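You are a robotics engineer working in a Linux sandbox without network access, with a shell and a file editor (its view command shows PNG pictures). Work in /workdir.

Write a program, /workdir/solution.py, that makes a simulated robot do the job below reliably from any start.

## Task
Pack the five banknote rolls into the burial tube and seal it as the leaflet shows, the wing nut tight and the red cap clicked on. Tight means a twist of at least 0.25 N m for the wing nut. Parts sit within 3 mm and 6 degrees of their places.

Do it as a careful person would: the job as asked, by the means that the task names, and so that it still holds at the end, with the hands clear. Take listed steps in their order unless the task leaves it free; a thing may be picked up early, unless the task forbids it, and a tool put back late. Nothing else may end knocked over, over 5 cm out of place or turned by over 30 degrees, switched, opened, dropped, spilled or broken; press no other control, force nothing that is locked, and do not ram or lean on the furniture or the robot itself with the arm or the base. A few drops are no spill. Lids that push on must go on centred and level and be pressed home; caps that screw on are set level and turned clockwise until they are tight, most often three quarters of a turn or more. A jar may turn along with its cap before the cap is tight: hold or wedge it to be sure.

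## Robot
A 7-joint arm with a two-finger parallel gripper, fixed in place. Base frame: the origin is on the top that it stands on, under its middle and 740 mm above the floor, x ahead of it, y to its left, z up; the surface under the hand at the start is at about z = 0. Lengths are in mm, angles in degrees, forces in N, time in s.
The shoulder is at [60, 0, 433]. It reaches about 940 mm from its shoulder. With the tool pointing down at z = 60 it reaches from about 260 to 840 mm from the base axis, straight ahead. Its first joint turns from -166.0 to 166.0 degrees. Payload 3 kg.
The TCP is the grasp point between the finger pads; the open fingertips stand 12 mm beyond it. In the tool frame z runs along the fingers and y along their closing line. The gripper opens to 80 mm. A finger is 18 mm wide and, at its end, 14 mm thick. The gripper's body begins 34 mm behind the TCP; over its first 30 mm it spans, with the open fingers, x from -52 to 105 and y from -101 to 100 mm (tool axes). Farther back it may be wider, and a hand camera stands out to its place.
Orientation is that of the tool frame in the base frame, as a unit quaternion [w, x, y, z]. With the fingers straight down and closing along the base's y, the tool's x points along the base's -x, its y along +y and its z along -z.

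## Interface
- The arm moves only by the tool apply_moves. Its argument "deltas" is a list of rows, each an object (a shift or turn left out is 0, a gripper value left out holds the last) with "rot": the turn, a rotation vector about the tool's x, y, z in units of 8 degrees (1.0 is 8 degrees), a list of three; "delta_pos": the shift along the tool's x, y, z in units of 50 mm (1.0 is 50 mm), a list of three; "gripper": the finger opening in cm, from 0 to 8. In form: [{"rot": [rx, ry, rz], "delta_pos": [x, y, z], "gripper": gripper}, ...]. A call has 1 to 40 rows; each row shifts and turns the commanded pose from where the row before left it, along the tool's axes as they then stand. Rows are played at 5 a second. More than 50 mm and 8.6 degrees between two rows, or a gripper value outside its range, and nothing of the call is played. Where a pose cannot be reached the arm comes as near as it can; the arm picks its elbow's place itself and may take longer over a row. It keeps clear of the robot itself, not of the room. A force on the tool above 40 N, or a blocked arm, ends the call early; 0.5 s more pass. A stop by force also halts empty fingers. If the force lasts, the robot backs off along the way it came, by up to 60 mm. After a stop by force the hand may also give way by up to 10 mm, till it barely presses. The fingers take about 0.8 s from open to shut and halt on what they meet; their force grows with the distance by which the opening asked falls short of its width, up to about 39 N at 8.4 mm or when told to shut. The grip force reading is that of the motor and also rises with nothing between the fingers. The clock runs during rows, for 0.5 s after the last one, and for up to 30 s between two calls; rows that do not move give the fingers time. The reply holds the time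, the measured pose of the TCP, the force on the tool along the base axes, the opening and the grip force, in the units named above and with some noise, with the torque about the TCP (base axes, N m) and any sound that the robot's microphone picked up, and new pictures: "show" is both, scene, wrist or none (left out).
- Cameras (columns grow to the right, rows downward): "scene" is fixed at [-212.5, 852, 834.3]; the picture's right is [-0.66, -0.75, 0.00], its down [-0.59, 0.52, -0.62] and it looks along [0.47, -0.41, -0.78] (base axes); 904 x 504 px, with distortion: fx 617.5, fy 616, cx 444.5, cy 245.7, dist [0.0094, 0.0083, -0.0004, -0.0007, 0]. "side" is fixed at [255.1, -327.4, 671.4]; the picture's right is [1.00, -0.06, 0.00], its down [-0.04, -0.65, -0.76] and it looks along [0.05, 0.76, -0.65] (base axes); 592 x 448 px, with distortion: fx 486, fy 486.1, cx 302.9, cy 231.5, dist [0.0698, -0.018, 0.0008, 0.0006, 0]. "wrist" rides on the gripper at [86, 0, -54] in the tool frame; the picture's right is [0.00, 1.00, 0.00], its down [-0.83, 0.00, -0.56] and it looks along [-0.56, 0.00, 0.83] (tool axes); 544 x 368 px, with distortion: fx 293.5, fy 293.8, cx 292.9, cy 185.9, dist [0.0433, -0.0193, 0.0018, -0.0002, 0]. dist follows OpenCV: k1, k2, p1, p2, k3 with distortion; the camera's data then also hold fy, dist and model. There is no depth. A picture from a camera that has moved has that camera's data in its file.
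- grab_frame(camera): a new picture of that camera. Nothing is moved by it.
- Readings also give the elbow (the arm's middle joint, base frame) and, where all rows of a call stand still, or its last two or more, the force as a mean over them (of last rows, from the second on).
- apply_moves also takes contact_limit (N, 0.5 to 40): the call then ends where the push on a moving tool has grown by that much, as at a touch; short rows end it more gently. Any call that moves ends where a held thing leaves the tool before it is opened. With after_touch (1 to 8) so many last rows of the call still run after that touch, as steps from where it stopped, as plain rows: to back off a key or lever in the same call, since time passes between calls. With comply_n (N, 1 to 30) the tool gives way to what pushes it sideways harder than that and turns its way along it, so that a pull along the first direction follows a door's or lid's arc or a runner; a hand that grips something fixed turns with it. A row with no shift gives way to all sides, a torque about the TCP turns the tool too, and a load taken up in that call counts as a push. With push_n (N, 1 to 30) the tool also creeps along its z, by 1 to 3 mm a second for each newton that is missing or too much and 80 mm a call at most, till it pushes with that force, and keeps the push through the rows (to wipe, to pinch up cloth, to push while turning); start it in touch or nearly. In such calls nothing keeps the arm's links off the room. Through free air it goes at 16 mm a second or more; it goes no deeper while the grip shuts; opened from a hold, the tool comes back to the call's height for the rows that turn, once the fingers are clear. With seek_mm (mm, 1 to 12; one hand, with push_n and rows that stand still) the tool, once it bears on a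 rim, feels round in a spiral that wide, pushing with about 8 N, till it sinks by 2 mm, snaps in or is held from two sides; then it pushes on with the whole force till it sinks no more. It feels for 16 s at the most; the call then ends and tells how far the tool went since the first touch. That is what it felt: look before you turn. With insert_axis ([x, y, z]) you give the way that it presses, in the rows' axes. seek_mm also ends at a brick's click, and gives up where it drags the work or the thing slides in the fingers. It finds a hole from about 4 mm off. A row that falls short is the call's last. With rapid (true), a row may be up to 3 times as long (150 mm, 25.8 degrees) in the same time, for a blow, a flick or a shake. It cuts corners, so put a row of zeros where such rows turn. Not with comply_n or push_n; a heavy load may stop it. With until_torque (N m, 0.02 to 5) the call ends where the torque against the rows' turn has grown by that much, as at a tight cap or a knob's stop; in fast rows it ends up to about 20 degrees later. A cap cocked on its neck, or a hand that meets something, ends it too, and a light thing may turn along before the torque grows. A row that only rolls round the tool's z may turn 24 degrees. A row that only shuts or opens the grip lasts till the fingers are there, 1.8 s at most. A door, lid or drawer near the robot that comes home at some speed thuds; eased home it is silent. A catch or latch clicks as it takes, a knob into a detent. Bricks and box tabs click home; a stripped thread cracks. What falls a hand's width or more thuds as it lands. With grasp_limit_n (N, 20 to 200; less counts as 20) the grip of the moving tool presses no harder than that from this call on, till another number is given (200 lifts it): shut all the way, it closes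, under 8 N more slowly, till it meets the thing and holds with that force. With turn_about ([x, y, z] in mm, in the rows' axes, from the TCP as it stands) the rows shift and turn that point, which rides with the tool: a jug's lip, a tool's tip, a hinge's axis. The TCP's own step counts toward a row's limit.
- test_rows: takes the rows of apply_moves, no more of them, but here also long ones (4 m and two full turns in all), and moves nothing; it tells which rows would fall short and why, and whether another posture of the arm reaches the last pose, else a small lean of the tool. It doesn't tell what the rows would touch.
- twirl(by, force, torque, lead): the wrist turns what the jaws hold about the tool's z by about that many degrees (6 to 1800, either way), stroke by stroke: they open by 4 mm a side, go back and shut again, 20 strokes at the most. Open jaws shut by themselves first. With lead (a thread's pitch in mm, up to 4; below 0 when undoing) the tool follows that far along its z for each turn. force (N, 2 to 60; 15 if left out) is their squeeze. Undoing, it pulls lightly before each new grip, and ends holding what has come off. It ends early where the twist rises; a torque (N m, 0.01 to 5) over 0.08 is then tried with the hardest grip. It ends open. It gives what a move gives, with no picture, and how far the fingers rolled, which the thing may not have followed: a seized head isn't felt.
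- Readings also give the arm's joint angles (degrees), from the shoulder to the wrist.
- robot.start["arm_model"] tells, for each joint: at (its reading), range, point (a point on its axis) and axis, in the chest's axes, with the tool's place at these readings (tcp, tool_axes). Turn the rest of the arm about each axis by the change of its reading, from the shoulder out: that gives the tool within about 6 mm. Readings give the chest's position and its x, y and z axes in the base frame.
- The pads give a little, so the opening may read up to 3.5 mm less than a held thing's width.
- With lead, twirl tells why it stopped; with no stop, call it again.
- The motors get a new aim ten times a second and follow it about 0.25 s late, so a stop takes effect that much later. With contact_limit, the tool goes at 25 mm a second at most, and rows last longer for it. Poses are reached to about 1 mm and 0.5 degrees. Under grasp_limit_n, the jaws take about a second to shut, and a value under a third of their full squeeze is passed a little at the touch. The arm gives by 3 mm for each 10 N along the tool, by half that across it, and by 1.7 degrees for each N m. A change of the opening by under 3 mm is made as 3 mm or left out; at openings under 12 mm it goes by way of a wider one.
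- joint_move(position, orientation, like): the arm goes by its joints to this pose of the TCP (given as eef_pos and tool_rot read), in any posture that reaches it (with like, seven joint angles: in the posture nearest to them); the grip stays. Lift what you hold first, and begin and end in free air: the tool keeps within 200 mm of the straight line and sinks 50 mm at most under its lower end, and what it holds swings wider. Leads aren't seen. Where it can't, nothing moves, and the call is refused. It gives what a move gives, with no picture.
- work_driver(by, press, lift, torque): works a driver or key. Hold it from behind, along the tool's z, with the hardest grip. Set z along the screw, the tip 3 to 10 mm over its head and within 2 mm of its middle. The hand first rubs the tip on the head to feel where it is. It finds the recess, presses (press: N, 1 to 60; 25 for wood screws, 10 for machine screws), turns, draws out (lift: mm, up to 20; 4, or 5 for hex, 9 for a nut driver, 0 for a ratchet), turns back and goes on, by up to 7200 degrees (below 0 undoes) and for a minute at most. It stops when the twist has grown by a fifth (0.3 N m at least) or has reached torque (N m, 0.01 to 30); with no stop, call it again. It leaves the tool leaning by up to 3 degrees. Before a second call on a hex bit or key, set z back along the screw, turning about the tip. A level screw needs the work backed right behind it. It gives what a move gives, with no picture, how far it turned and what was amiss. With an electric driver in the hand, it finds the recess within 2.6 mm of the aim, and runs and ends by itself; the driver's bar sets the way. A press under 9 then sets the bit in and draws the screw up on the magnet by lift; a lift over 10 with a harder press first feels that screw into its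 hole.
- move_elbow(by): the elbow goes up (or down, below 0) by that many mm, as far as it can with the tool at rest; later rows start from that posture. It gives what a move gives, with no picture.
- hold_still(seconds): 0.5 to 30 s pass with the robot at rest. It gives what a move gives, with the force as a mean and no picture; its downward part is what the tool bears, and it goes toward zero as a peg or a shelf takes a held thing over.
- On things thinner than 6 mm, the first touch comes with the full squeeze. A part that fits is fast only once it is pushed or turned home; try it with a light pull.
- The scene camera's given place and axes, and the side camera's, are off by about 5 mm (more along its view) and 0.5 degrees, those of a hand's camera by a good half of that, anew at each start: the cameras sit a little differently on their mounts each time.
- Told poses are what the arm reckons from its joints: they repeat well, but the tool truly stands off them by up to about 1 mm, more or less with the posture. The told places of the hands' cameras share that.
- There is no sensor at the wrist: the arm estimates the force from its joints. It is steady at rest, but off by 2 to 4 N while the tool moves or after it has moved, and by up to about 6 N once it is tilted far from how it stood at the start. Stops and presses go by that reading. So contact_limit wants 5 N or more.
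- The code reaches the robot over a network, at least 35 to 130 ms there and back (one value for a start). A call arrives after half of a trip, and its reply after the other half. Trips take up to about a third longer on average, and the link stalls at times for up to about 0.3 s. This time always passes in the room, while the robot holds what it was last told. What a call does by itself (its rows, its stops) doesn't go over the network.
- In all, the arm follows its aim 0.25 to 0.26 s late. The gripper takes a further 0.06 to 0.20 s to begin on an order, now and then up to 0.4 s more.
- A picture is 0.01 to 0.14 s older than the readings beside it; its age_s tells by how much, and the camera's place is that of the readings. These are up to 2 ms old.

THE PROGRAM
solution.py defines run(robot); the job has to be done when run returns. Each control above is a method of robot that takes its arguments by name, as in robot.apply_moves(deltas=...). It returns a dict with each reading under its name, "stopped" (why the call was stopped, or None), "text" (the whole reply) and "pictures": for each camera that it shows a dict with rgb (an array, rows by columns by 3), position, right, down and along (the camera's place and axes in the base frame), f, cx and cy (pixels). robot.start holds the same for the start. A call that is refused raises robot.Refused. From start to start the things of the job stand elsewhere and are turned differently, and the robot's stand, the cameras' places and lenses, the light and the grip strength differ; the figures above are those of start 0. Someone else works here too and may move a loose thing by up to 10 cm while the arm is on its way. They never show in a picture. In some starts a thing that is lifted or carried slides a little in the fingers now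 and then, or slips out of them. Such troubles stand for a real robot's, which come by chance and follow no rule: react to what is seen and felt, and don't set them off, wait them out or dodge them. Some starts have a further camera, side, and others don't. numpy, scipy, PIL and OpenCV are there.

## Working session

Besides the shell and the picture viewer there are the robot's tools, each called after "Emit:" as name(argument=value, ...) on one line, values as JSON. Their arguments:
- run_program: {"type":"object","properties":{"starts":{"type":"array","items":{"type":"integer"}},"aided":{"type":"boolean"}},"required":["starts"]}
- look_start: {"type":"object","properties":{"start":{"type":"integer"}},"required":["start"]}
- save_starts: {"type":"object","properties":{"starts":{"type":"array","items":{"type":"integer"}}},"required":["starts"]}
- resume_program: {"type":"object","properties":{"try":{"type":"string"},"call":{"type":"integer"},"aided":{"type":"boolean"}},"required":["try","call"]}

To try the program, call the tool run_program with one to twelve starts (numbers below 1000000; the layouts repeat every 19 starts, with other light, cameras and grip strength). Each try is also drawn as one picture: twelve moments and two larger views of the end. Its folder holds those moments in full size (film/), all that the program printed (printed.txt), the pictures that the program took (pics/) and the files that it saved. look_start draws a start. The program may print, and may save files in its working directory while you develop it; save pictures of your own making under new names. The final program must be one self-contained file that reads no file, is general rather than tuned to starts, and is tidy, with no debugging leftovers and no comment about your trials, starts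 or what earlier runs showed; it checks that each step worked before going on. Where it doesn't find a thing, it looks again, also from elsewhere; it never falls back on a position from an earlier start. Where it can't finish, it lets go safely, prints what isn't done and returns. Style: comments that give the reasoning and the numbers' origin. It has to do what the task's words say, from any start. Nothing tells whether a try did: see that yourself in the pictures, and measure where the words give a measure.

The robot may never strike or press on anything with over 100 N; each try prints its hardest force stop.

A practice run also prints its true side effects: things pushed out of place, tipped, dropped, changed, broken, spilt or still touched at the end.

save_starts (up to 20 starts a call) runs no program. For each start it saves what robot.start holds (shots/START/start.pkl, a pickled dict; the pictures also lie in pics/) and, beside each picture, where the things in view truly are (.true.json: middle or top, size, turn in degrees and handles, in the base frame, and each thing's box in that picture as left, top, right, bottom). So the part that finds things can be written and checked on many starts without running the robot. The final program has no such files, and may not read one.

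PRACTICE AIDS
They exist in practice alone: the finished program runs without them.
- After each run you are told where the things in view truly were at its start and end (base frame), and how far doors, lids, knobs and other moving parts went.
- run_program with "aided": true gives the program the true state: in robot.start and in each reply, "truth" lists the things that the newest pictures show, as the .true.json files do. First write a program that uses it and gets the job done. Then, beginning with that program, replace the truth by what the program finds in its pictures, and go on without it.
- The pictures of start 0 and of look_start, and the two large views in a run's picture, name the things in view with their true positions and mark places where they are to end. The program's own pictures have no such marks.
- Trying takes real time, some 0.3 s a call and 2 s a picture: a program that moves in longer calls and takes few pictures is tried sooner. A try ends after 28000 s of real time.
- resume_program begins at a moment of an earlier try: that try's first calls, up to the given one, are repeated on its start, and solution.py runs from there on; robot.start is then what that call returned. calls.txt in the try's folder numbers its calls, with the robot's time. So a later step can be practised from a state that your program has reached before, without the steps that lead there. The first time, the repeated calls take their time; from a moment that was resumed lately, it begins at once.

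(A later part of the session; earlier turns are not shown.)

View /workdir/runs/048_start151/film.png

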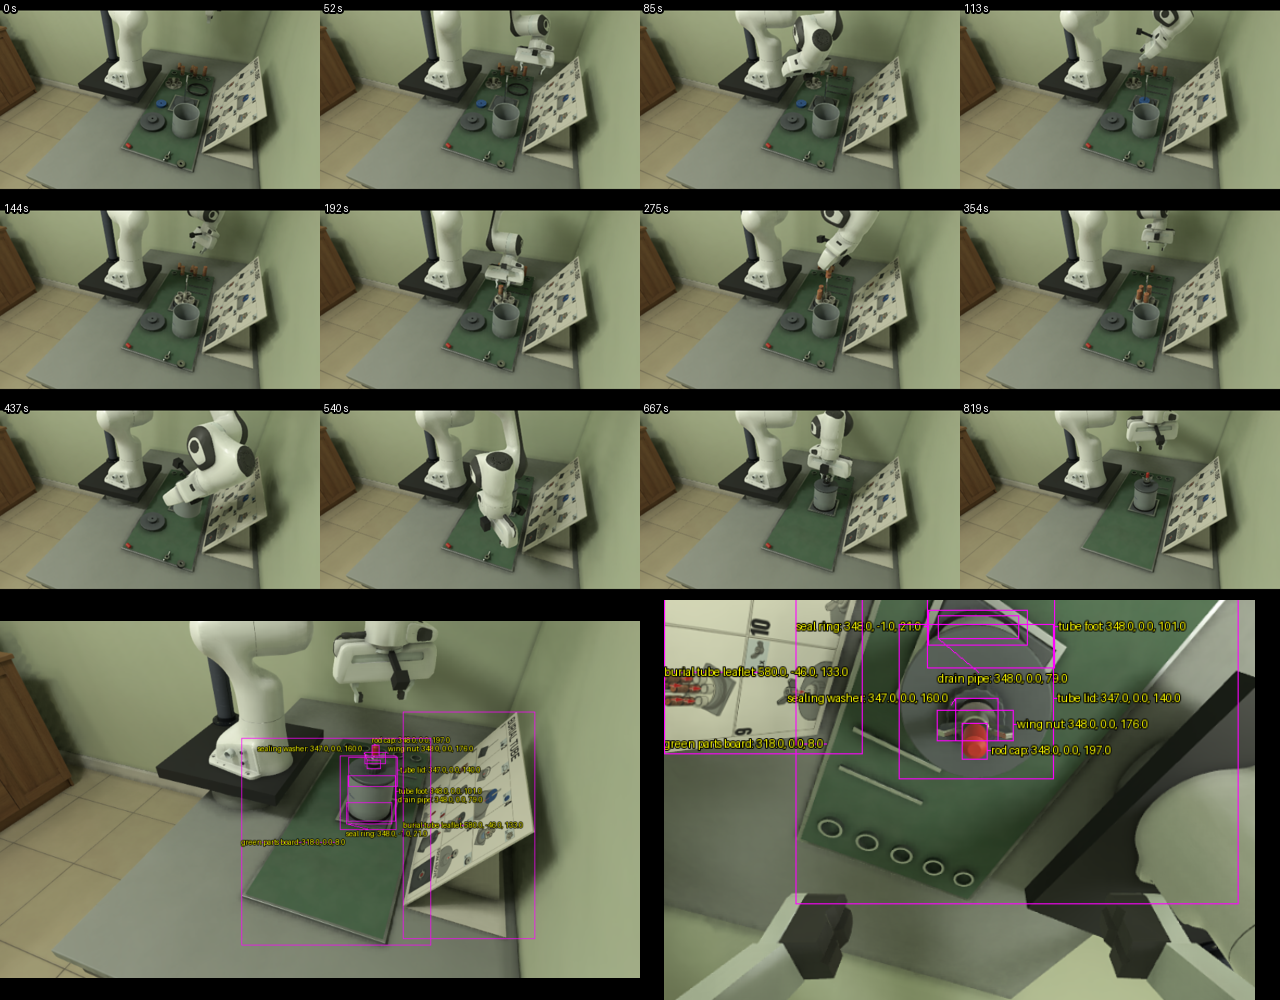

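```bash
cd /workdir && cat src/h_hand.py
```

```text
# ---------------------------------------------------------------------------------------------
# Taking parts and putting them down

# The squeeze in N: gentle for paper and for the thin cap, the gripper's full force for the rest.
FULL_SQUEEZE = 200
SQUEEZE = {"roll": 26, "cap": 26}
TOUCH = 7       # N; the force reading is off by up to 4 N while the arm moves


def unspun(found, before):
    """A round part's turn about its own axis cannot be seen, so it stays as it was taken to be."""
    if found.name in SYMMETRY:
        return found
    leaned = swing(before.T[:3, 2], found.T[:3, 2]) @ before.T
    return Thing(found.shape, pose(leaned[:3, :3], found.T[:3, 3]))


class Hands(Bench):
    def relocated(self, thing, views):
        """The thing as fresh pictures show it, close to where it was thought to be. From now till it
        is in the hand it counts as in doubt."""
        others, small, thing.doubt = self.screens(thing), thing.name in SMALL, True
        flat = min(abs(wrap(tilt_of(thing.T), 90)), abs(tilt_of(thing.T) - LYING["nut"])) < 0.5
        slack = np.array([2, 2, 0, 0, 0, 5] if flat else [2, 2, 1, 2, 2, 4])
        found = thing
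        for size in (1, 0.4) if small else ():
            found = best_motion(found, shakes(found.middle, size * slack), views, others, "fine")[1]
        found = fit(found, views, others, 1.5 * slack, (2, 1.5) if small else (5, 3.5, 2.5, 1.5))
        merit, sights = merit_of(found, views[-1:], others), evidence(found, views[-1:], others)[1]
        self.trace("relocated", thing=thing, found=found, views=views, merit=merit, sights=sights)
        if sights > 0.25 and merit < 0.7 * sure(thing.name):      # a mostly hidden thing tells nothing
            raise Trouble(f"the {thing.name} is not where it was")
        return self.suspect(thing, unspun(found, thing).T)

    def take(self, thing, hold, berth):
        """Go over the thing, look again from two heights, grip it and lift it."""
        arm, opening, self.hold = self.arm, hold.width + hold.spare, hold
        self.travel(berth.q)
        views = [self.look(opening=80)]
        self.review(views[0], thing)
        thing = self.relocated(thing, views)
        above = raised(lead_in(thing) @ thing.T @ berth.turned_by @ hold.T, 60)
        if arm.aim[2, 3] > above[2, 3] + 30:
            wide = room(np.array(between(above, arm.aim, 20, 10)), 80, self.things()).min() > 3
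            arm.glide(above, opening=80 if wide else opening)
            views.append(self.look())
            self.review(views[-1], thing)
            thing = self.relocated(thing, views)
        # The plan left 1.5 mm of room; the fresh look may use up part of that.
        tool = thing.T @ berth.turned_by @ hold.T
        if room(tool[None], opening, self.things(thing))[0] < 0.8:
            tool = raised(tool, lowest_lift(tool[None], opening, self.things(thing), (0, 1.5))[0][0])
        door = lead_in(thing) @ tool
        if room(np.array(between(arm.aim, door, 10, 10)), opening, self.things(thing)).min() < 0.3:
            raise Trouble(f"there is no room to take the {thing.name}")
        arm.glide(raised(door, min(30, arm.aim[2, 3] - door[2, 3])), opening=opening, speed=60)
        stopped = arm.move(door, tool, speed=25, contact_limit=TOUCH + 1)
        if stopped and norm(arm.tool[:3, 3] - tool[:3, 3]) > 2:
            raise Trouble(f"the fingers met something on the way to the {thing.name}")
        arm.clicked = False
        arm.grip(0, grasp_limit_n=SQUEEZE.get(thing.name, FULL_SQUEEZE))
        self.trace("gripped", goal=tool)
        if not self.grips():
            arm.grip(opening)
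            raise Trouble(f"the {thing.name} is not between the fingers")
        self.loose.remove(thing)
        self.held = Thing(thing.shape, inv(tool) @ thing.T @ berth.turned_by)
        top = raised(arm.aim, berth.top[2, 3] - arm.aim[2, 3])
        arm.glide((raised(arm.aim, 12), 40), top, speed=120, loaded=True)

    def grips(self):
        """The pads give and have grooves, so the opening may read up to 3.5 mm too little."""
        return max(1, self.hold.width - 5) < self.arm.width < self.hold.width + 3

    def study_load(self, view):
        """Measure how the part sits in the fingers."""
        tool = self.arm.tool
        thing = self.held.moved(tool)
        if hidden(thing.skin, view.eye, self.things(), 1).mean() > 0.15:
            return      # the rod can get between the camera and the load
        found, merit = pose_in_hand(thing, view, tool, put(tool, Z * PAD))
        self.trace("in hand", thing=thing, found=unspun(found, thing), views=[view], merit=merit)
        if not self.grips() or merit < 0.13:        # low, as the fingers hide much of it
            raise Trouble(f"the {thing.name} is not seen in the hand")
        self.held = unspun(found, thing).moved(inv(tool))

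    def stack_error(self, view):
        """Where this picture shows the foot and what is built on it, as a motion from where they
        are thought to be. It takes up the arm's own error in this posture."""
        group = [self.foot, self.frame] + self.built
        error = correction(group, [view], self.screens(*group), [2, 2, 0.5, 0.1, 0.1, 0.3], (4, 3, 2, 1.5))
        self.trace("stack", thing=self.foot, found=self.foot.moved(error), views=[view], group=[t.moved(error) for t in group])
        return error

    def watch_carrier(self, view):
        """The carrier has play on the rod and turns freely. Note how a picture shows it and its
        rolls now; returns that motion."""
        error, others = self.stack_error(view), self.screens(*self.built[2:])
        group = [t.moved(error) for t in self.built[2:]]
        turns = slides(group[0].T, [0], [0], range(-20, 21))
        # A roll has play in its cup, so it counts for less.
        merit = sum(matches(t, turns, [view], others + [o for o in group if o is not t])
                    * (0.3 if t.name == "roll" else 1) for t in group)
        rough = turns[merit.argmax()]
        group = [t.moved(rough) for t in group]
        likeness, sights = evidence(group[0], [view], others + group[1:])
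        if sights < 0.25 or likeness < 0.5 * sure("carrier"):
            return np.eye(4)    # with the camera's side of the hand down, it is out of view from high up
        fine = correction(group, [view], others, [0.5, 0.5, 0, 0, 0, 2], (3, 2, 1.5))
        change = inv(error) @ fine @ rough @ error
        self.trace("cups", thing=self.built[2].moved(error), found=self.built[2].moved(error @ change), views=[view], group=[t.moved(error @ change) for t in self.built[2:]], like=likeness, sights=sights, off=wrap(heading_of((change @ self.built[2].T)[:, 0]) - self.heading, 72))
        self.built[2:] = [t.moved(change) for t in self.built[2:]]
        return change

    def aim_load(self, berth):
        """Look at the load and at its goal; returns the hand pose that would seat it."""
        view, goal = self.look(), berth.goal
        self.study_load(view)
        if goal.depth and self.held.name == "roll":
            goal.T = self.watch_carrier(view) @ goal.T
        error = self.stack_error(view) if goal.depth else np.eye(4)
        return error @ goal.T @ berth.turned_by @ inv(self.held.T)

    def bring(self, berth):
        """Carry the part to just above where it first meets something; returns the seating pose."""
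        self.travel(berth.q)
        seat, depth = self.aim_load(berth), berth.goal.depth or berth.goal.fall[1]
        way = [raised(seat, max(berth.top[2, 3] - seat[2, 3], depth + 12)), raised(seat, depth + 8)]
        if room(np.array(between(*way, 10, 10)), self.arm.width, self.things()).min() < -1:
            raise Trouble(f"there is no room for the hand with the {self.held.name}")
        self.arm.glide(*way, speed=120)
        if berth.goal.depth:
            seat = self.aim_load(berth)
            self.arm.glide(raised(seat, depth + 4), speed=30)
        return seat

    def lower(self, berth, seat):
        """Lower the part till it is home, or as far as the hand has room. Where it catches on a
        rim, feel round for the way in."""
        arm, name, goal = self.arm, self.held.name, berth.goal
        (lift,), (clear,) = lowest_lift(seat[None], self.hold.width + 8, self.things(), goal.fall)
        if clear < -1 and goal.depth:
            raise Trouble(f"there is no room for the hand with the {name}")
        aimed = seat[:2, 3]
        for feel in (True, True, False):
            # Slowly where it enters and where it lands, as a stop comes 0.25 s late.
            inside = max(lift, arm.tool[2, 3] - seat[2, 3] - 10)
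            stopped = arm.move((raised(seat, inside), 12), (raised(seat, max(lift, min(inside, 4))), 25),
                               (raised(seat, lift or -2.5), 8), contact_limit=TOUCH, loaded=True)
            self.trace("lowered", goal=seat, lift=lift)
            if not self.grips():
                raise Trouble(f"the {name} left the fingers on its way in")
            if not stopped or arm.tool[2, 3] < seat[2, 3] + max(lift + 2.5, 4 if goal.depth and name != "roll" else 6):
                return
            if not (feel and goal.depth):
                raise Trouble(f"the {name} does not go down to its place")
            arm.move(rest=2, loaded=True, push_n=8, seek_mm=3, insert_axis=(-arm.tool[2, :3]).tolist())
            self.trace("felt", goal=seat, text=arm.reply["stopped"])
            arm.aim = arm.tool
            seat = shift((arm.tool[:3, 3] - seat[:3, 3]) * [1, 1, 0]) @ seat
            if norm(seat[:2, 3] - aimed) > 7:       # more than two spirals of 3 mm
                raise Trouble(f"the {name} slid off beside its place")

    def press(self, force, way):
        """Press straight down, slowly as the stop comes 0.25 s late, and ease off again. The arm
        gives by up to half a millimetre for each newton."""
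        arm, give = self.arm, force / 2 + 2
        if not arm.move(raised(arm.aim, -way - give), speed=6, contact_limit=force, loaded=True):
            arm.move(raised(arm.aim, give), speed=25, loaded=True)
        self.trace("pressed", text=self.arm.reply["stopped"])

    def let_go(self, height):
        """Open by 4 mm a side, which frees the pads, and leave straight up."""
        arm = self.arm
        arm.grip(self.hold.width + 8)
        self.held = None
        arm.aim = arm.tool if arm.astray() else arm.aim
        arm.glide((raised(arm.aim, 16), 40), raised(arm.aim, max(20, height - arm.aim[2, 3])))

    def back_off(self):
        """After trouble: up and clear. A load that is gone has fallen about where it was."""
        arm = self.arm
        arm.move(rest=2, loaded=True)
        if self.held and not self.grips():
            lost, self.held = self.held.moved(arm.tool), None
            self.fallen.add(lost.name)
            fall = lost.skin[:, 2].min() - self.level(lost.middle)
            self.suspect(lost, raised(lost.T, -fall))
        top = aloft(arm.tool, self.body(), self.things())
        arm.move((raised(arm.tool, 16), 40), top, speed=100)

    def trace(self, *what, **data):
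        pass
```

```bash
cd /workdir && cat src/i_job.py
```

```text
# ---------------------------------------------------------------------------------------------
# The job

# The hand cannot follow these parts all the way down beside the rod; they slide the rest (mm).
FALL = {"ring": 25, "puck": 65, "carrier": 20, "roll": 11, "washer": 8}

# The tilts at which parts may be laid down. A disc that is let go up to 11 degrees short of standing
# on its edge rights itself; from 14 degrees on it would topple.
LAID = {"roll": [90], "cap": [90], "nut": [LYING["nut"]], **dict.fromkeys(DISCS, [96, 101, 180])}

TIGHT_TWIST = 0.5       # N m: twice the 0.25 asked for, as one reading is only good to 0.15
WINGS_CLEAR = 62        # the opening that lets the jaws swing round the wings
HUB_CLEAR = 24          # the opening that leaves nearly 3 mm on each side of the nut's hub
STROKE = 194            # half a turn, and 14 degrees of slack for the fingers to close behind the wings


class Job(Hands):
    def __init__(self, robot):
        super().__init__(robot)
        self.shunned = []           # the holds that led to trouble in the present step
        self.resisted = False       # whether the nut has borne the tight twist

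    def goals(self, name):
        """Where the next part of this name belongs. The nut may start at any turn."""
        if name == "roll":
            # The cups on the robot's side are hardest to reach, so they are filled while the
            # cups beside them are still empty.
            cups = [self.built[2].T @ shift(cup + Z * CUP_FLOOR) for cup in CUPS]
            cup = min((T for T in cups if gap(put(T, [30 * Z]), self.built[3:]) > 10),
                      key=lambda T: norm(T[:3, 3] - SHOULDER))
            return [Goal(cup, CUP_RIM - CUP_FLOOR, (0, FALL[name]))]
        seat = self.foot.T @ shift(Z * SEATS[name])
        return [Goal(seat @ turn(Z * yaw), ROD_TIP - SEATS[name], (0, FALL.get(name, 3)))
                for yaw in (range(0, 180, 15) if name == "nut" else [0])]

    # -- Finding the next part

    def examine(self, name, place, *old):
        """Close looks for a part near a place: from above, then at a slant, which tells its height
        and which end is which. What is found takes the old one's place among the loose things."""
        views, facing, period, others = [], None, 180, self.screens(*old)
        thing = old[0] if old and self.possible(old[0], others) else None
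        for lean in (25, 2, 2):     # from 215 mm a pixel is 0.7 mm; the big parts need a wider view
            views.append(self.look_at(place, 215 if SHAPES[name].radius < 40 else 300, facing, period, lean))
            found = self.search(name, views, place, old)
            if thing:       # what was thought of it so far stays in the running
                thing = fit(thing, views, others, [2, 2, 2, 3, 3, 3], (2, 1.5))
                found.append(self.settled(merit_of(thing, views, others), thing, views, others))
            merit, thing = max(found, default=(0, None),        # each 10 cm from the place costs 0.03
                               key=lambda f: f[0] - 0.0003 * norm(f[1].middle - place))
            self.trace("examined", thing=(old or [thing])[0], found=thing, views=views, merit=merit)
            if merit < (0.5 if len(views) == 1 else 1) * sure(name):
                break
            place, lying, clear = thing.middle, abs(thing.T[2, 2]) < 0.7, 1
            if name == "cap" or name == "roll" and lying or name in DISCS and name in self.fallen:
                thing, clear = right_way_up(thing, views, others)
                self.trace("ends", thing=thing, found=thing, views=views, clear=clear)
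            needed = 3 if name in STEEL and tilt_of(thing.T) > 1 else 2
            if len(views) >= needed and (clear >= 1 or len(views) == 3):
                self.loose = [t for t in self.loose if t not in old] + [thing]
                return True
            facing = heading_of(thing.T[:, 2] if lying else -self.arm.tool[:, 0]) + 90
            if lying and name in DISCS:         # first its top, then its underside
                facing, period = facing + 180 * len(views) - 90, 360
            elif lying and name == "cap" and len(views) == 1:       # first its hole, then its dome
                facing -= 90
        self.loose = [t for t in self.loose if t not in old]
        return False

    def find(self, name):
        """The parts of this name that are surely seen, after a close look at those in doubt. While
        there is none, the whole table is searched again, each time from elsewhere."""
        def known(doubt):
            return [t for t in self.loose if t.name == name and t.doubt == doubt]

        for thing in known(True):
            self.examine(name, thing.middle, thing)
        for x, facing in ((0, 90), (-70, 0), (150, 0)):        # the board's middle, near side and far edge
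            if known(False):
                break
            for _, guess in self.search(name, self.sweep(x, facing, 570 if name in self.fallen else 380))[:3]:
                if self.examine(name, guess.middle):
                    break
        return known(False)

    # -- Getting it into the hand

    def free_places(self, shape, *but):
        """Open places on the board, the most open and the best to reach first."""
        grid = level_grid(np.arange(-110, 111, 20.0), np.arange(-310, 311, 20.0), BOARD_TOP)
        grid, things = put(self.board.T, grid).reshape(-1, 3), self.things(self.table, self.board, *but)
        low, high = (gap(grid[:, None] + Z * z, things, far=far) for z, far in ((8, 70), (110, 160)))
        merit = low + 0.5 * high - 0.15 * np.abs(norm(grid - SHOULDER * [1, 1, 0], axis=1) - 400)
        inside = (BOARD_HALF - np.abs(put(inv(self.board.T), grid)[:, :2])).min(1)
        places = []
        for k in np.argsort(-merit):
            fits = min(low[k] - 10, inside[k] + 8) > shape.high[0]
            if fits and all(norm(grid[k] - place) > 70 for place in places):
                places.append(grid[k])
        return places[:5]

    def rests(self, shape, *but):
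        """Goals at open places: first standing, then also lying for the parts that can."""
        standing = turned(UPRIGHT, 30, SYMMETRY[shape.name]) if shape.name in SYMMETRY else UPRIGHT
        for attitudes in [standing] + [turned([tipped(tilt)], 60) for tilt in LAID.get(shape.name, ())]:
            for place, R in itertools.product(self.free_places(shape, *but), attitudes):
                yield Goal(resting(shape, R, place), fall=(0, 2 if shape.name in DISCS and R[2, 2] < 0 else 8))

    def stopover(self, shape, plan_for, goals, *but):
        """What plan_for makes of the first rest from which the part can be taken to its goal;
        failing that, of the first rest that it can reach at all."""
        fallback = None
        for rest in self.rests(shape, *but):
            plan = plan_for([rest])
            if plan and Choice([Thing(shape, rest.T)], self.things(*but), self.arm.q).transfer(goals):
                return plan
            fallback = fallback or plan
        return fallback

    def pulls(self, roll):
        """The level moves, of up to 12 cm, that are free for the arm, the held pipe and a roll in it."""
        arm, things = self.arm, self.things(roll)
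        pipe, fixed = self.held.moved(arm.aim), self.things(roll, self.table, self.board)
        for heading in range(0, 360, 15):
            ways = np.outer(np.arange(10, 121, 10), spin(2, heading) @ X)
            tools = np.array([shift(way) @ arm.aim for way in ways])
            trail = follow(arm.q[None], tools)[0, 1:]
            free = ((gap(pipe.skin + ways[:, None], fixed) > 2) & (room(tools, arm.width, things) > TIGHT)
                    & (gap(roll.skin + 3 * Z + ways[:, None], things) > 1)
                    & (arm_gap(trail, things) > ARM_MARGIN) & (headroom(trail).min(1) > 0))
            yield from ways[np.logical_and.accumulate(free)]

    def rake(self, roll):
        """Draw a roll that is beyond the fingers' reach toward the robot, with the pipe held over
        it like a beaker. The pipe's rim keeps 3 mm above the board, which is under a roll's middle."""
        arm, pipes = self.arm, self.find("pipe")
        # The pipe's bore is 104 mm and a roll 65 mm long, so it may be about 20 mm off centre.
        offsets = level_grid(*[np.arange(-21, 22, 7.0)] * 2, BOARD_TOP + 3).reshape(-1, 3)
        over = [Thing(SHAPES["pipe"], shift(roll.middle * [1, 1, 0] + offset)) for offset in offsets]
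        distance = norm(roll.middle - SHOULDER)     # the nearer the pipe is set down, the better
        goals = [Goal(pipe.T, cost=(norm(pipe.middle - SHOULDER) - distance + 50) / 2) for pipe in over
                 if gap(roll.skin, [pipe]) > 6 and gap(pipe.skin, self.things(self.table, self.board)) > 4]
        plan = Choice(pipes, self.things(), arm.q).transfer(goals)
        if not plan:
            raise Trouble("a roll is beyond the hand's reach")
        pipe, berth = plan[0], plan[3]
        self.trace("rake", hold=plan[1], take=plan[2].cost, leave=plan[3].cost)
        self.take(*plan[:3])
        self.travel(berth.q)
        seat = self.aim_load(berth)
        arm.glide(raised(seat, berth.top[2, 3] - seat[2, 3]))
        arm.glide(seat, speed=25, contact_limit=TOUCH)
        way = min(self.pulls(roll), key=lambda way: norm(roll.middle + way - SHOULDER), default=0 * Z)
        arm.glide(shift(way) @ seat, shift(way - 4 * unit(way)) @ seat, speed=20, contact_limit=TOUCH)
        self.trace("raked", way=way)
        self.suspect(roll, shift(way) @ roll.T)
        arm.glide(raised(arm.aim, berth.top[2, 3] - seat[2, 3]), speed=60)
        self.set_aside(Goal(pipe.T, fall=(0, 8)))

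    def make_way(self, part):
        """Do something about a part that the hand cannot take as it lies; returns whether anything was done."""
        pipes = [t for t in self.loose if t.name == "pipe" and t is not part]
        if gap(part.skin, pipes, far=100) < 100:        # the palm reaches out 100 mm
            self.fetch("pipe")
            self.set_aside(*(rest for rest in self.rests(SHAPES["pipe"]) if norm(rest.T[:3, 3] - part.middle) > 190))
        elif part.name == "roll":
            self.rake(part)
        elif part.name == "pipe" and tilt_of(part.T) > 45:      # its ends are alike, so try the other one
            self.loose[self.loose.index(part)] = flipped(part)
        else:
            return False
        return True

    def fetch(self, name):
        """Take a part in a hold that gets it to its place; returns the berth there. If there is no
        such hold, the part is first set down at an open place."""
        for _ in range(5):
            parts, goals = self.find(name), self.goals(name)
            parts = [p for p in parts if gap(p.skin, self.built[2:]) < 3] or parts      # clear the cups first
            choice = Choice(parts, self.things(), self.arm.q, self.shunned)
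            plan = choice.transfer(goals)
            if plan:
                self.trace("plan " + name, hold=plan[1], take=plan[2].cost, leave=plan[3].cost)
                self.take(*plan[:3])
                return plan[3]
            plan = self.stopover(SHAPES[name], choice.transfer, goals, *parts[:len(parts) == 1])
            if plan:
                self.trace("restage", place=plan[3].goal.T[:3, 3], hold=plan[1], take=plan[2].cost, leave=plan[3].cost)
                self.take(*plan[:3])
                self.loose.append(Thing(SHAPES[name], self.deliver(plan[3]).T, name in self.fallen))
            elif not (parts and self.make_way(parts[0])):
                break
        raise Trouble(f"the hand finds no way to put the {name} in its place")

    def way_to(self, goals):
        """A berth at one of the goals for the load as it sits in the hand now, or None."""
        hold = Hold(inv(self.held.T), self.hold.width)
        return best_berth(self.held.shape, hold, goals, self.things(), self.arm.q)

    def set_aside(self, *rather):
        """Put the load down at one of these goals, or else at an open place."""
        berth = self.way_to(rather) or self.stopover(self.held.shape, self.way_to, self.goals(self.held.name))
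        if not berth:
            raise Trouble(f"there is no place to put the {self.held.name} down")
        thing = self.deliver(berth)
        self.suspect(thing, thing.T)

    # -- Putting it in its place

    def carrier_turn(self):
        """By how much the carrier is turned from the leaflet's way, one cup toward the leaflet."""
        return wrap(heading_of(self.built[2].T[:, 0]) - self.heading, 72)

    def crank(self, goal):
        """A roll that goes in off centre turns the carrier; still held, it serves as a crank to
        turn it back. Its play in the cup takes up one degree."""
        self.arm.move(raised(self.arm.tool, 1), speed=10)       # pressed on, the carrier would tilt
        goal.T = self.watch_carrier(self.look()) @ goal.T
        off = self.carrier_turn()
        if abs(off) > 1.5:
            rod, cup = self.foot.T[:3, 3], goal.T[:3, 3]
            way = put(about(rod, turn(-Z * (off + np.sign(off)))), cup) - cup
            self.arm.move(shift(way) @ self.arm.aim, speed=8, contact_limit=TOUCH, loaded=True)
            self.trace("cranked", off=off)
            goal.T = self.watch_carrier(self.look()) @ goal.T

    def deliver(self, berth):
        """Bring the held part to a berth and leave it there; returns it as it should stand."""
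        shape, goal = self.held.shape, berth.goal
        try:
            self.lower(berth, self.bring(berth))
            if goal.depth and shape.name == "roll":
                self.crank(goal)
            if goal.depth and shape.name == "lid":
                self.press(18, 3)     # on top of the 7 N of the landing
        except Trouble:     # what slips out right over its place may still land in it
            if self.grips() or norm((self.held.moved(self.arm.tool).T - goal.T)[:2, 3]) > 10:
                raise
        self.let_go(berth.top[2, 3])
        return Thing(shape, goal.T @ berth.turned_by)

    def sight(self, thing, view):
        """A part that should be at its place on the stack: as it fits best there, and as it fits
        best hanging higher up, each with its merit."""
        error, others = self.stack_error(view), self.screens()
        seated = fit(thing.moved(error), [view], others, [1, 1, 0.5, 0.5, 0.5, 3], (3, 2, 1.5))
        hung = best_motion(seated, np.array([shift(Z * h) for h in np.arange(4, 70, 1.5)]), [view], others)[1]
        hung = best_motion(hung, shakes(hung.middle, [1, 1, 2, 4, 4, 3]), [view], others)[1]
        hung = fit(hung, [view], others, [2, 2, 3, 4, 4, 4], (3, 2, 1.5))
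        self.trace("placed", thing=thing, found=seated, views=[view], merit=merit_of(seated, [view], others), sights=evidence(seated, [view], others)[1], free=merit_of(hung, [view], others), dz=hung.middle[2] - seated.middle[2], tilt=tilt_of(hung.T))
        return [(merit_of(t, [view], others), unspun(t.moved(inv(error)), thing)) for t in (seated, hung)]

    def confirm(self, thing, share=0.8):
        """See that the part is at its place, if need be from a second side, and count it as built.
        If it isn't, it counts as loose again."""
        for facing in (None, 90, 135):
            view = (self.look(opening=80) if facing is None else
                    self.look_at(thing.middle, 220, heading_of(-self.arm.tool[:, 0]) + facing, 180, 10))
            # The hanging fit has more freedom, so it has to be better by 15 % to count. If it ends
            # within the place's tolerance all the same, it is just the better fit of a seated part.
            (merit, seated), (other, hung) = self.sight(thing, view)
            if other > 1.15 * merit and hung.middle[2] - thing.middle[2] < 3.5 and tilt_of(hung.T) < 6:
                merit, seated = other, hung
            if merit > share * sure(thing.name) and other < 1.15 * merit:
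                self.built.append(seated)
                return True
        self.fallen.add(thing.name)
        self.loose.append(hung if other > 1.2 * sure(thing.name) else Thing(thing.shape, thing.T, doubt=True))
        return False

    def add(self, name, attempt):
        """One attempt to put a part in its place. One that is still held is first tried as it is."""
        as_it_is = self.held and self.held.name == name and attempt % 3     # every third time, grip anew
        berth = self.way_to(self.goals(name)) if as_it_is else None
        if self.held and not berth:
            self.set_aside()
        if berth or self.find(name):
            return self.confirm(self.deliver(berth or self.fetch(name)))
        print(f"The {name} is not on the table; it may have got to its place after all.")
        return self.confirm(Thing(SHAPES[name], self.goals(name)[0].T), 0.6)

    def check_carrier(self, attempt):
        """See from above that the carrier is full and stands square: 3 degrees put a roll 2 mm off
        its place. If it doesn't, the last roll is put in once more, which cranks it."""
        while len(self.built[3:]) < KIT["roll"]:
            if not self.add("roll", attempt):
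                return False
        view = self.look_at(self.built[2].middle, 260)
        self.watch_carrier(view)
        for roll in self.built[3:]:
            if colouring(roll, [view], self.screens(roll)) < 0.3:
                self.built.remove(roll)
                self.fallen.add("roll")
                self.suspect(roll, roll.T)
                return False
        self.trace("square", off=self.carrier_turn())
        if abs(self.carrier_turn()) < 3:
            return True
        roll = self.built.pop()
        again = attempt < 3 and Choice([roll], self.things(), self.arm.q).transfer(self.goals("roll"))
        (self.loose if again else self.built).append(roll)
        return not again

    def add_pipe(self, attempt):
        """A pipe that fell may have turned the carrier or knocked a roll out. Then it is taken clear
        of them, and they are checked again first."""
        if "pipe" in self.fallen and not (self.held and self.held.name == "pipe") and self.find("pipe"):
            if gap(self.find("pipe")[0].skin, self.built[2:]) < 30 and not self.held:
                self.fetch("pipe")
                self.set_aside()
            if not self.check_carrier(attempt - 1):
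                return False
        return self.add("pipe", attempt)

    # -- Screwing the nut down and pressing the cap on

    def hover(self, tip, rolls, leans):
        """Go 50 mm over the pose that has the fingertips at a point, turned so that the hand can
        then roll through these angles, and leaning as little as the arm allows; returns that pose.
        A rod near the robot leaves little choice between a folded elbow and the camera mast, so if
        need be the joints may go right to their ends."""
        for lean, spare in itertools.product(leans, (3, 1, -1)):
            ways = []
            for heading in range(0, 360, 10):
                start = shift(tip) @ stance(heading, lean) @ shift(-Z * FINGERTIP)
                path = [start @ turn(Z * angle) for angle in rolls] + [raised(start, 50)]
                found = best_posture(path, self.things(), self.arm.q, spare)
                ways += [(found[0], found[1][-1], start)] if found else []
            if ways:
                _, q, start = min(ways, key=lambda way: way[0])
                self.travel(q)
                return start
        raise Trouble("the hand cannot get over the rod")

    def watch_nut(self):
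        """Measure the nut's turn and height on the rod; returns it as the arm has to aim at it."""
        view, nut = self.look(opening=80), self.built.pop()
        error, others = self.stack_error(view), self.screens()
        down = Thing(nut.shape, error @ self.foot.T @ shift(Z * NUT_DOWN))
        # All heights on the thread, and a little across the picture, as the wings are only 3.6 mm thick.
        steps = np.array([shift(Z * height + view.T[:3, 0] * across)
                          for height in range(-2, 11) for across in np.arange(-1.5, 1.6, 0.5)])
        starts = (Thing(nut.shape, down.T @ turn(Z * yaw)) for yaw in range(0, 180, 3))
        _, found = max((best_motion(s, steps, [view], others, "fine") for s in starts), key=lambda f: f[0])
        found = fit(found, [view], others, [0.4, 0.4, 1, 0, 0, 3], (2, 1.5))
        self.trace("nut", thing=down, found=found, views=[view], merit=merit_of(found, [view], others))
        seen = merit_of(found, [view], others) > 0.7 * sure("nut")
        self.built.append(found.moved(inv(error)) if seen else nut)
        if not seen:
            raise Trouble("the nut is not seen on the rod")
        return found

    def pull_tight(self):
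        """Turn on in small steps while the nut resists, till it is tight; returns the twist. That
        grows by about 0.02 N m a degree, and is judged by the mean of four readings. To spare the
        thread, the hand stands still after a reading that is well above the mark."""
        twists = []
        while len(twists) < 4 or len(twists) < 15 and 0.2 < np.mean(twists[-4:]) < TIGHT_TWIST:
            step = 0 if twists and twists[-1] > TIGHT_TWIST + 0.2 else 3
            self.arm.move(self.arm.aim @ turn(Z * step), rest=2, loaded=True)
            twists.append(self.arm.reply["torque"][2])
        self.trace("pulled", twists=str(twists))
        return np.mean(twists[-4:])

    def stroke(self, start):
        """Roll clockwise to a stroke past start; returns whether the nut resists. The fingers' sides
        push the wings: a grip on the hub would rock the tube and shake the carrier out of its place.
        The torque stop lies above the reading's noise, and each stop is checked by pulling on."""
        arm = self.arm
        arm.grip(HUB_CLEAR, grasp_limit_n=FULL_SQUEEZE)
        for _ in range(8):
            done = 90 + twist(start @ turn(Z * 90), arm.aim)[2]
            marks = [start @ turn(Z * angle) for angle in (90, STROKE) if angle > done + 2]
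            if not marks or not arm.move(*marks, until_torque=0.35, loaded=True):
                break
            reached = self.pull_tight()
            if reached >= TIGHT_TWIST:
                print(f"The nut resists with {reached:.2f} N m.")
                return True
        return False

    def nut_is_tight(self):
        """The nut has to resist and also be seen down on the washer, since a crossed thread resists too."""
        return self.resisted and self.built[-1].T[2, 3] - self.foot.T[2, 3] < NUT_DOWN + 3

    def tighten(self, _attempt):
        """Screw the nut down by half turns, after each of which the wings stand as before. The wrist
        needs 45 degrees beyond a stroke for the last pull."""
        arm, self.hold = self.arm, HOLDS["nut"][0]
        start = self.hover(put(self.built[-1].T @ self.hold.T, Z * FINGERTIP), (240, 120, 0), [0])
        tool = self.watch_nut().T @ self.hold.T
        if self.nut_is_tight():
            return True
        square = heading_of((inv(start) @ tool)[:, 0]) % 180
        start = pose(start[:3, :3], tool[:3, 3])
        arm.glide(*(raised(start, 50) @ turn(Z * square * share) for share in (0.5, 1)), opening=WINGS_CLEAR)
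        if arm.move((raised(arm.aim, -25), 100), raised(arm.aim, -50), speed=25, contact_limit=TOUCH + 1):
            raise Trouble("the fingers met something on the way to the nut")
        try:
            # The hand follows the nut down, but stays clear of the washer.
            lowest = put(self.foot.T, Z * NUT_DOWN)[2] + self.hold.T[2, 3]
            for _ in range(18):     # 7.5 mm of thread take 12 half turns
                self.resisted = self.stroke(start)
                if self.resisted:
                    break
                arm.grip(WINGS_CLEAR)
                arm.glide(start @ turn(Z * 90), start, sweep=8 if arm.astray() else 20)
                start = raised(start, -min(THREAD_PITCH / 2, max(0, start[2, 3] - lowest)))
                arm.glide(start, loaded=True)
        finally:
            arm.grip(WINGS_CLEAR)
        arm.glide((raised(arm.aim, 25), 60), raised(arm.aim, 50))
        self.watch_nut()
        return self.nut_is_tight()

    def click_cap(self, attempt):
        """Press the cap home with the shut fingertips; such fits take up to about 25 N. It is on
        once it has clicked, or if the hardest press still leaves it at the height of its place."""
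        if self.built[-1].name != "cap" and not self.add("cap", attempt):
            return False
        arm, home = self.arm, Thing(SHAPES["cap"], self.goals("cap")[0].T)
        tool = self.hover(put(home.T, Z * home.shape.high[2]), [0], (0, 4, 8, 12))
        tool = self.stack_error(self.look(opening=80)) @ tool
        arm.grip(0, grasp_limit_n=SQUEEZE["cap"])
        arm.glide(raised(tool, 18), speed=60)
        arm.move(raised(tool, -3), speed=12, contact_limit=TOUCH)
        self.trace("touched", goal=tool)
        force = min(30 + 3 * attempt, 36)       # the arm stops by itself at 40 N
        self.press(force, max(0, arm.tool[2, 3] - tool[2, 3]))
        height = arm.tool[2, 3] - tool[2, 3]
        self.trace("cap", goal=tool, clicked=arm.clicked)
        arm.glide(raised(tool, 50), speed=60, loaded=True)
        print("The cap has clicked." if arm.clicked else "No click was heard from the cap.")
        self.built.pop()
        return self.confirm(home) and (arm.clicked or attempt >= 2 and height < 0.8)

    # -- The whole

    def persist(self, name, work):
        """Try a step till it has worked. After trouble, what was known of the part is in doubt."""
        self.shunned = []
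        for attempt in range(7):
            try:
                if work(attempt):
                    return
                print(f"The {name} is not yet as it should be.")
            except self.mishaps as trouble:
                print(f"Trouble with the {name}: {trouble}.")
                self.shunned.append(self.hold)
                self.back_off()
                for thing in self.loose:
                    thing.doubt |= thing.name == name
        raise Trouble(f"seven attempts with the {name} failed")

    def steps(self):
        """The leaflet's steps: what each does, the part it is about, and one attempt at it."""
        def adding(*names):
            return [(f"put the {name} on", name, partial(self.add, name)) for name in names]

        return [*adding("ring", "puck", "carrier", *["roll"] * KIT["roll"]),
                ("check the carrier", "roll", self.check_carrier),
                ("put the pipe on", "pipe", self.add_pipe),
                *adding("lid", "washer", "nut"),
                ("tighten the nut", "nut", self.tighten),
                *adding("cap"),
                ("click the cap home", "cap", self.click_cap)]

    def withdraw(self):
        """Let go of any load, on something that bears it, and take the hand clear."""
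        arm = self.arm
        if self.held:
            try:
                self.set_aside()
            except self.mishaps:        # then straight down, till it is borne
                arm.move(raised(arm.tool, -arm.tool[2, 3]), speed=25, contact_limit=TOUCH)
                arm.grip(self.hold.width + 8)
        arm.move((raised(arm.tool, 16), 40), raised(arm.tool, 60), speed=100)


def run(robot):
    job = Job(robot)
    steps = job.steps()
    try:
        job.survey()
        while steps:
            job.persist(*steps[0][1:])
            steps.pop(0)
        print("The tube is packed and sealed.")
    except job.mishaps as trouble:
        print(f"Stopped: {trouble}. Not done: {', '.join(step[0] for step in steps)}.")
    job.withdraw()
```

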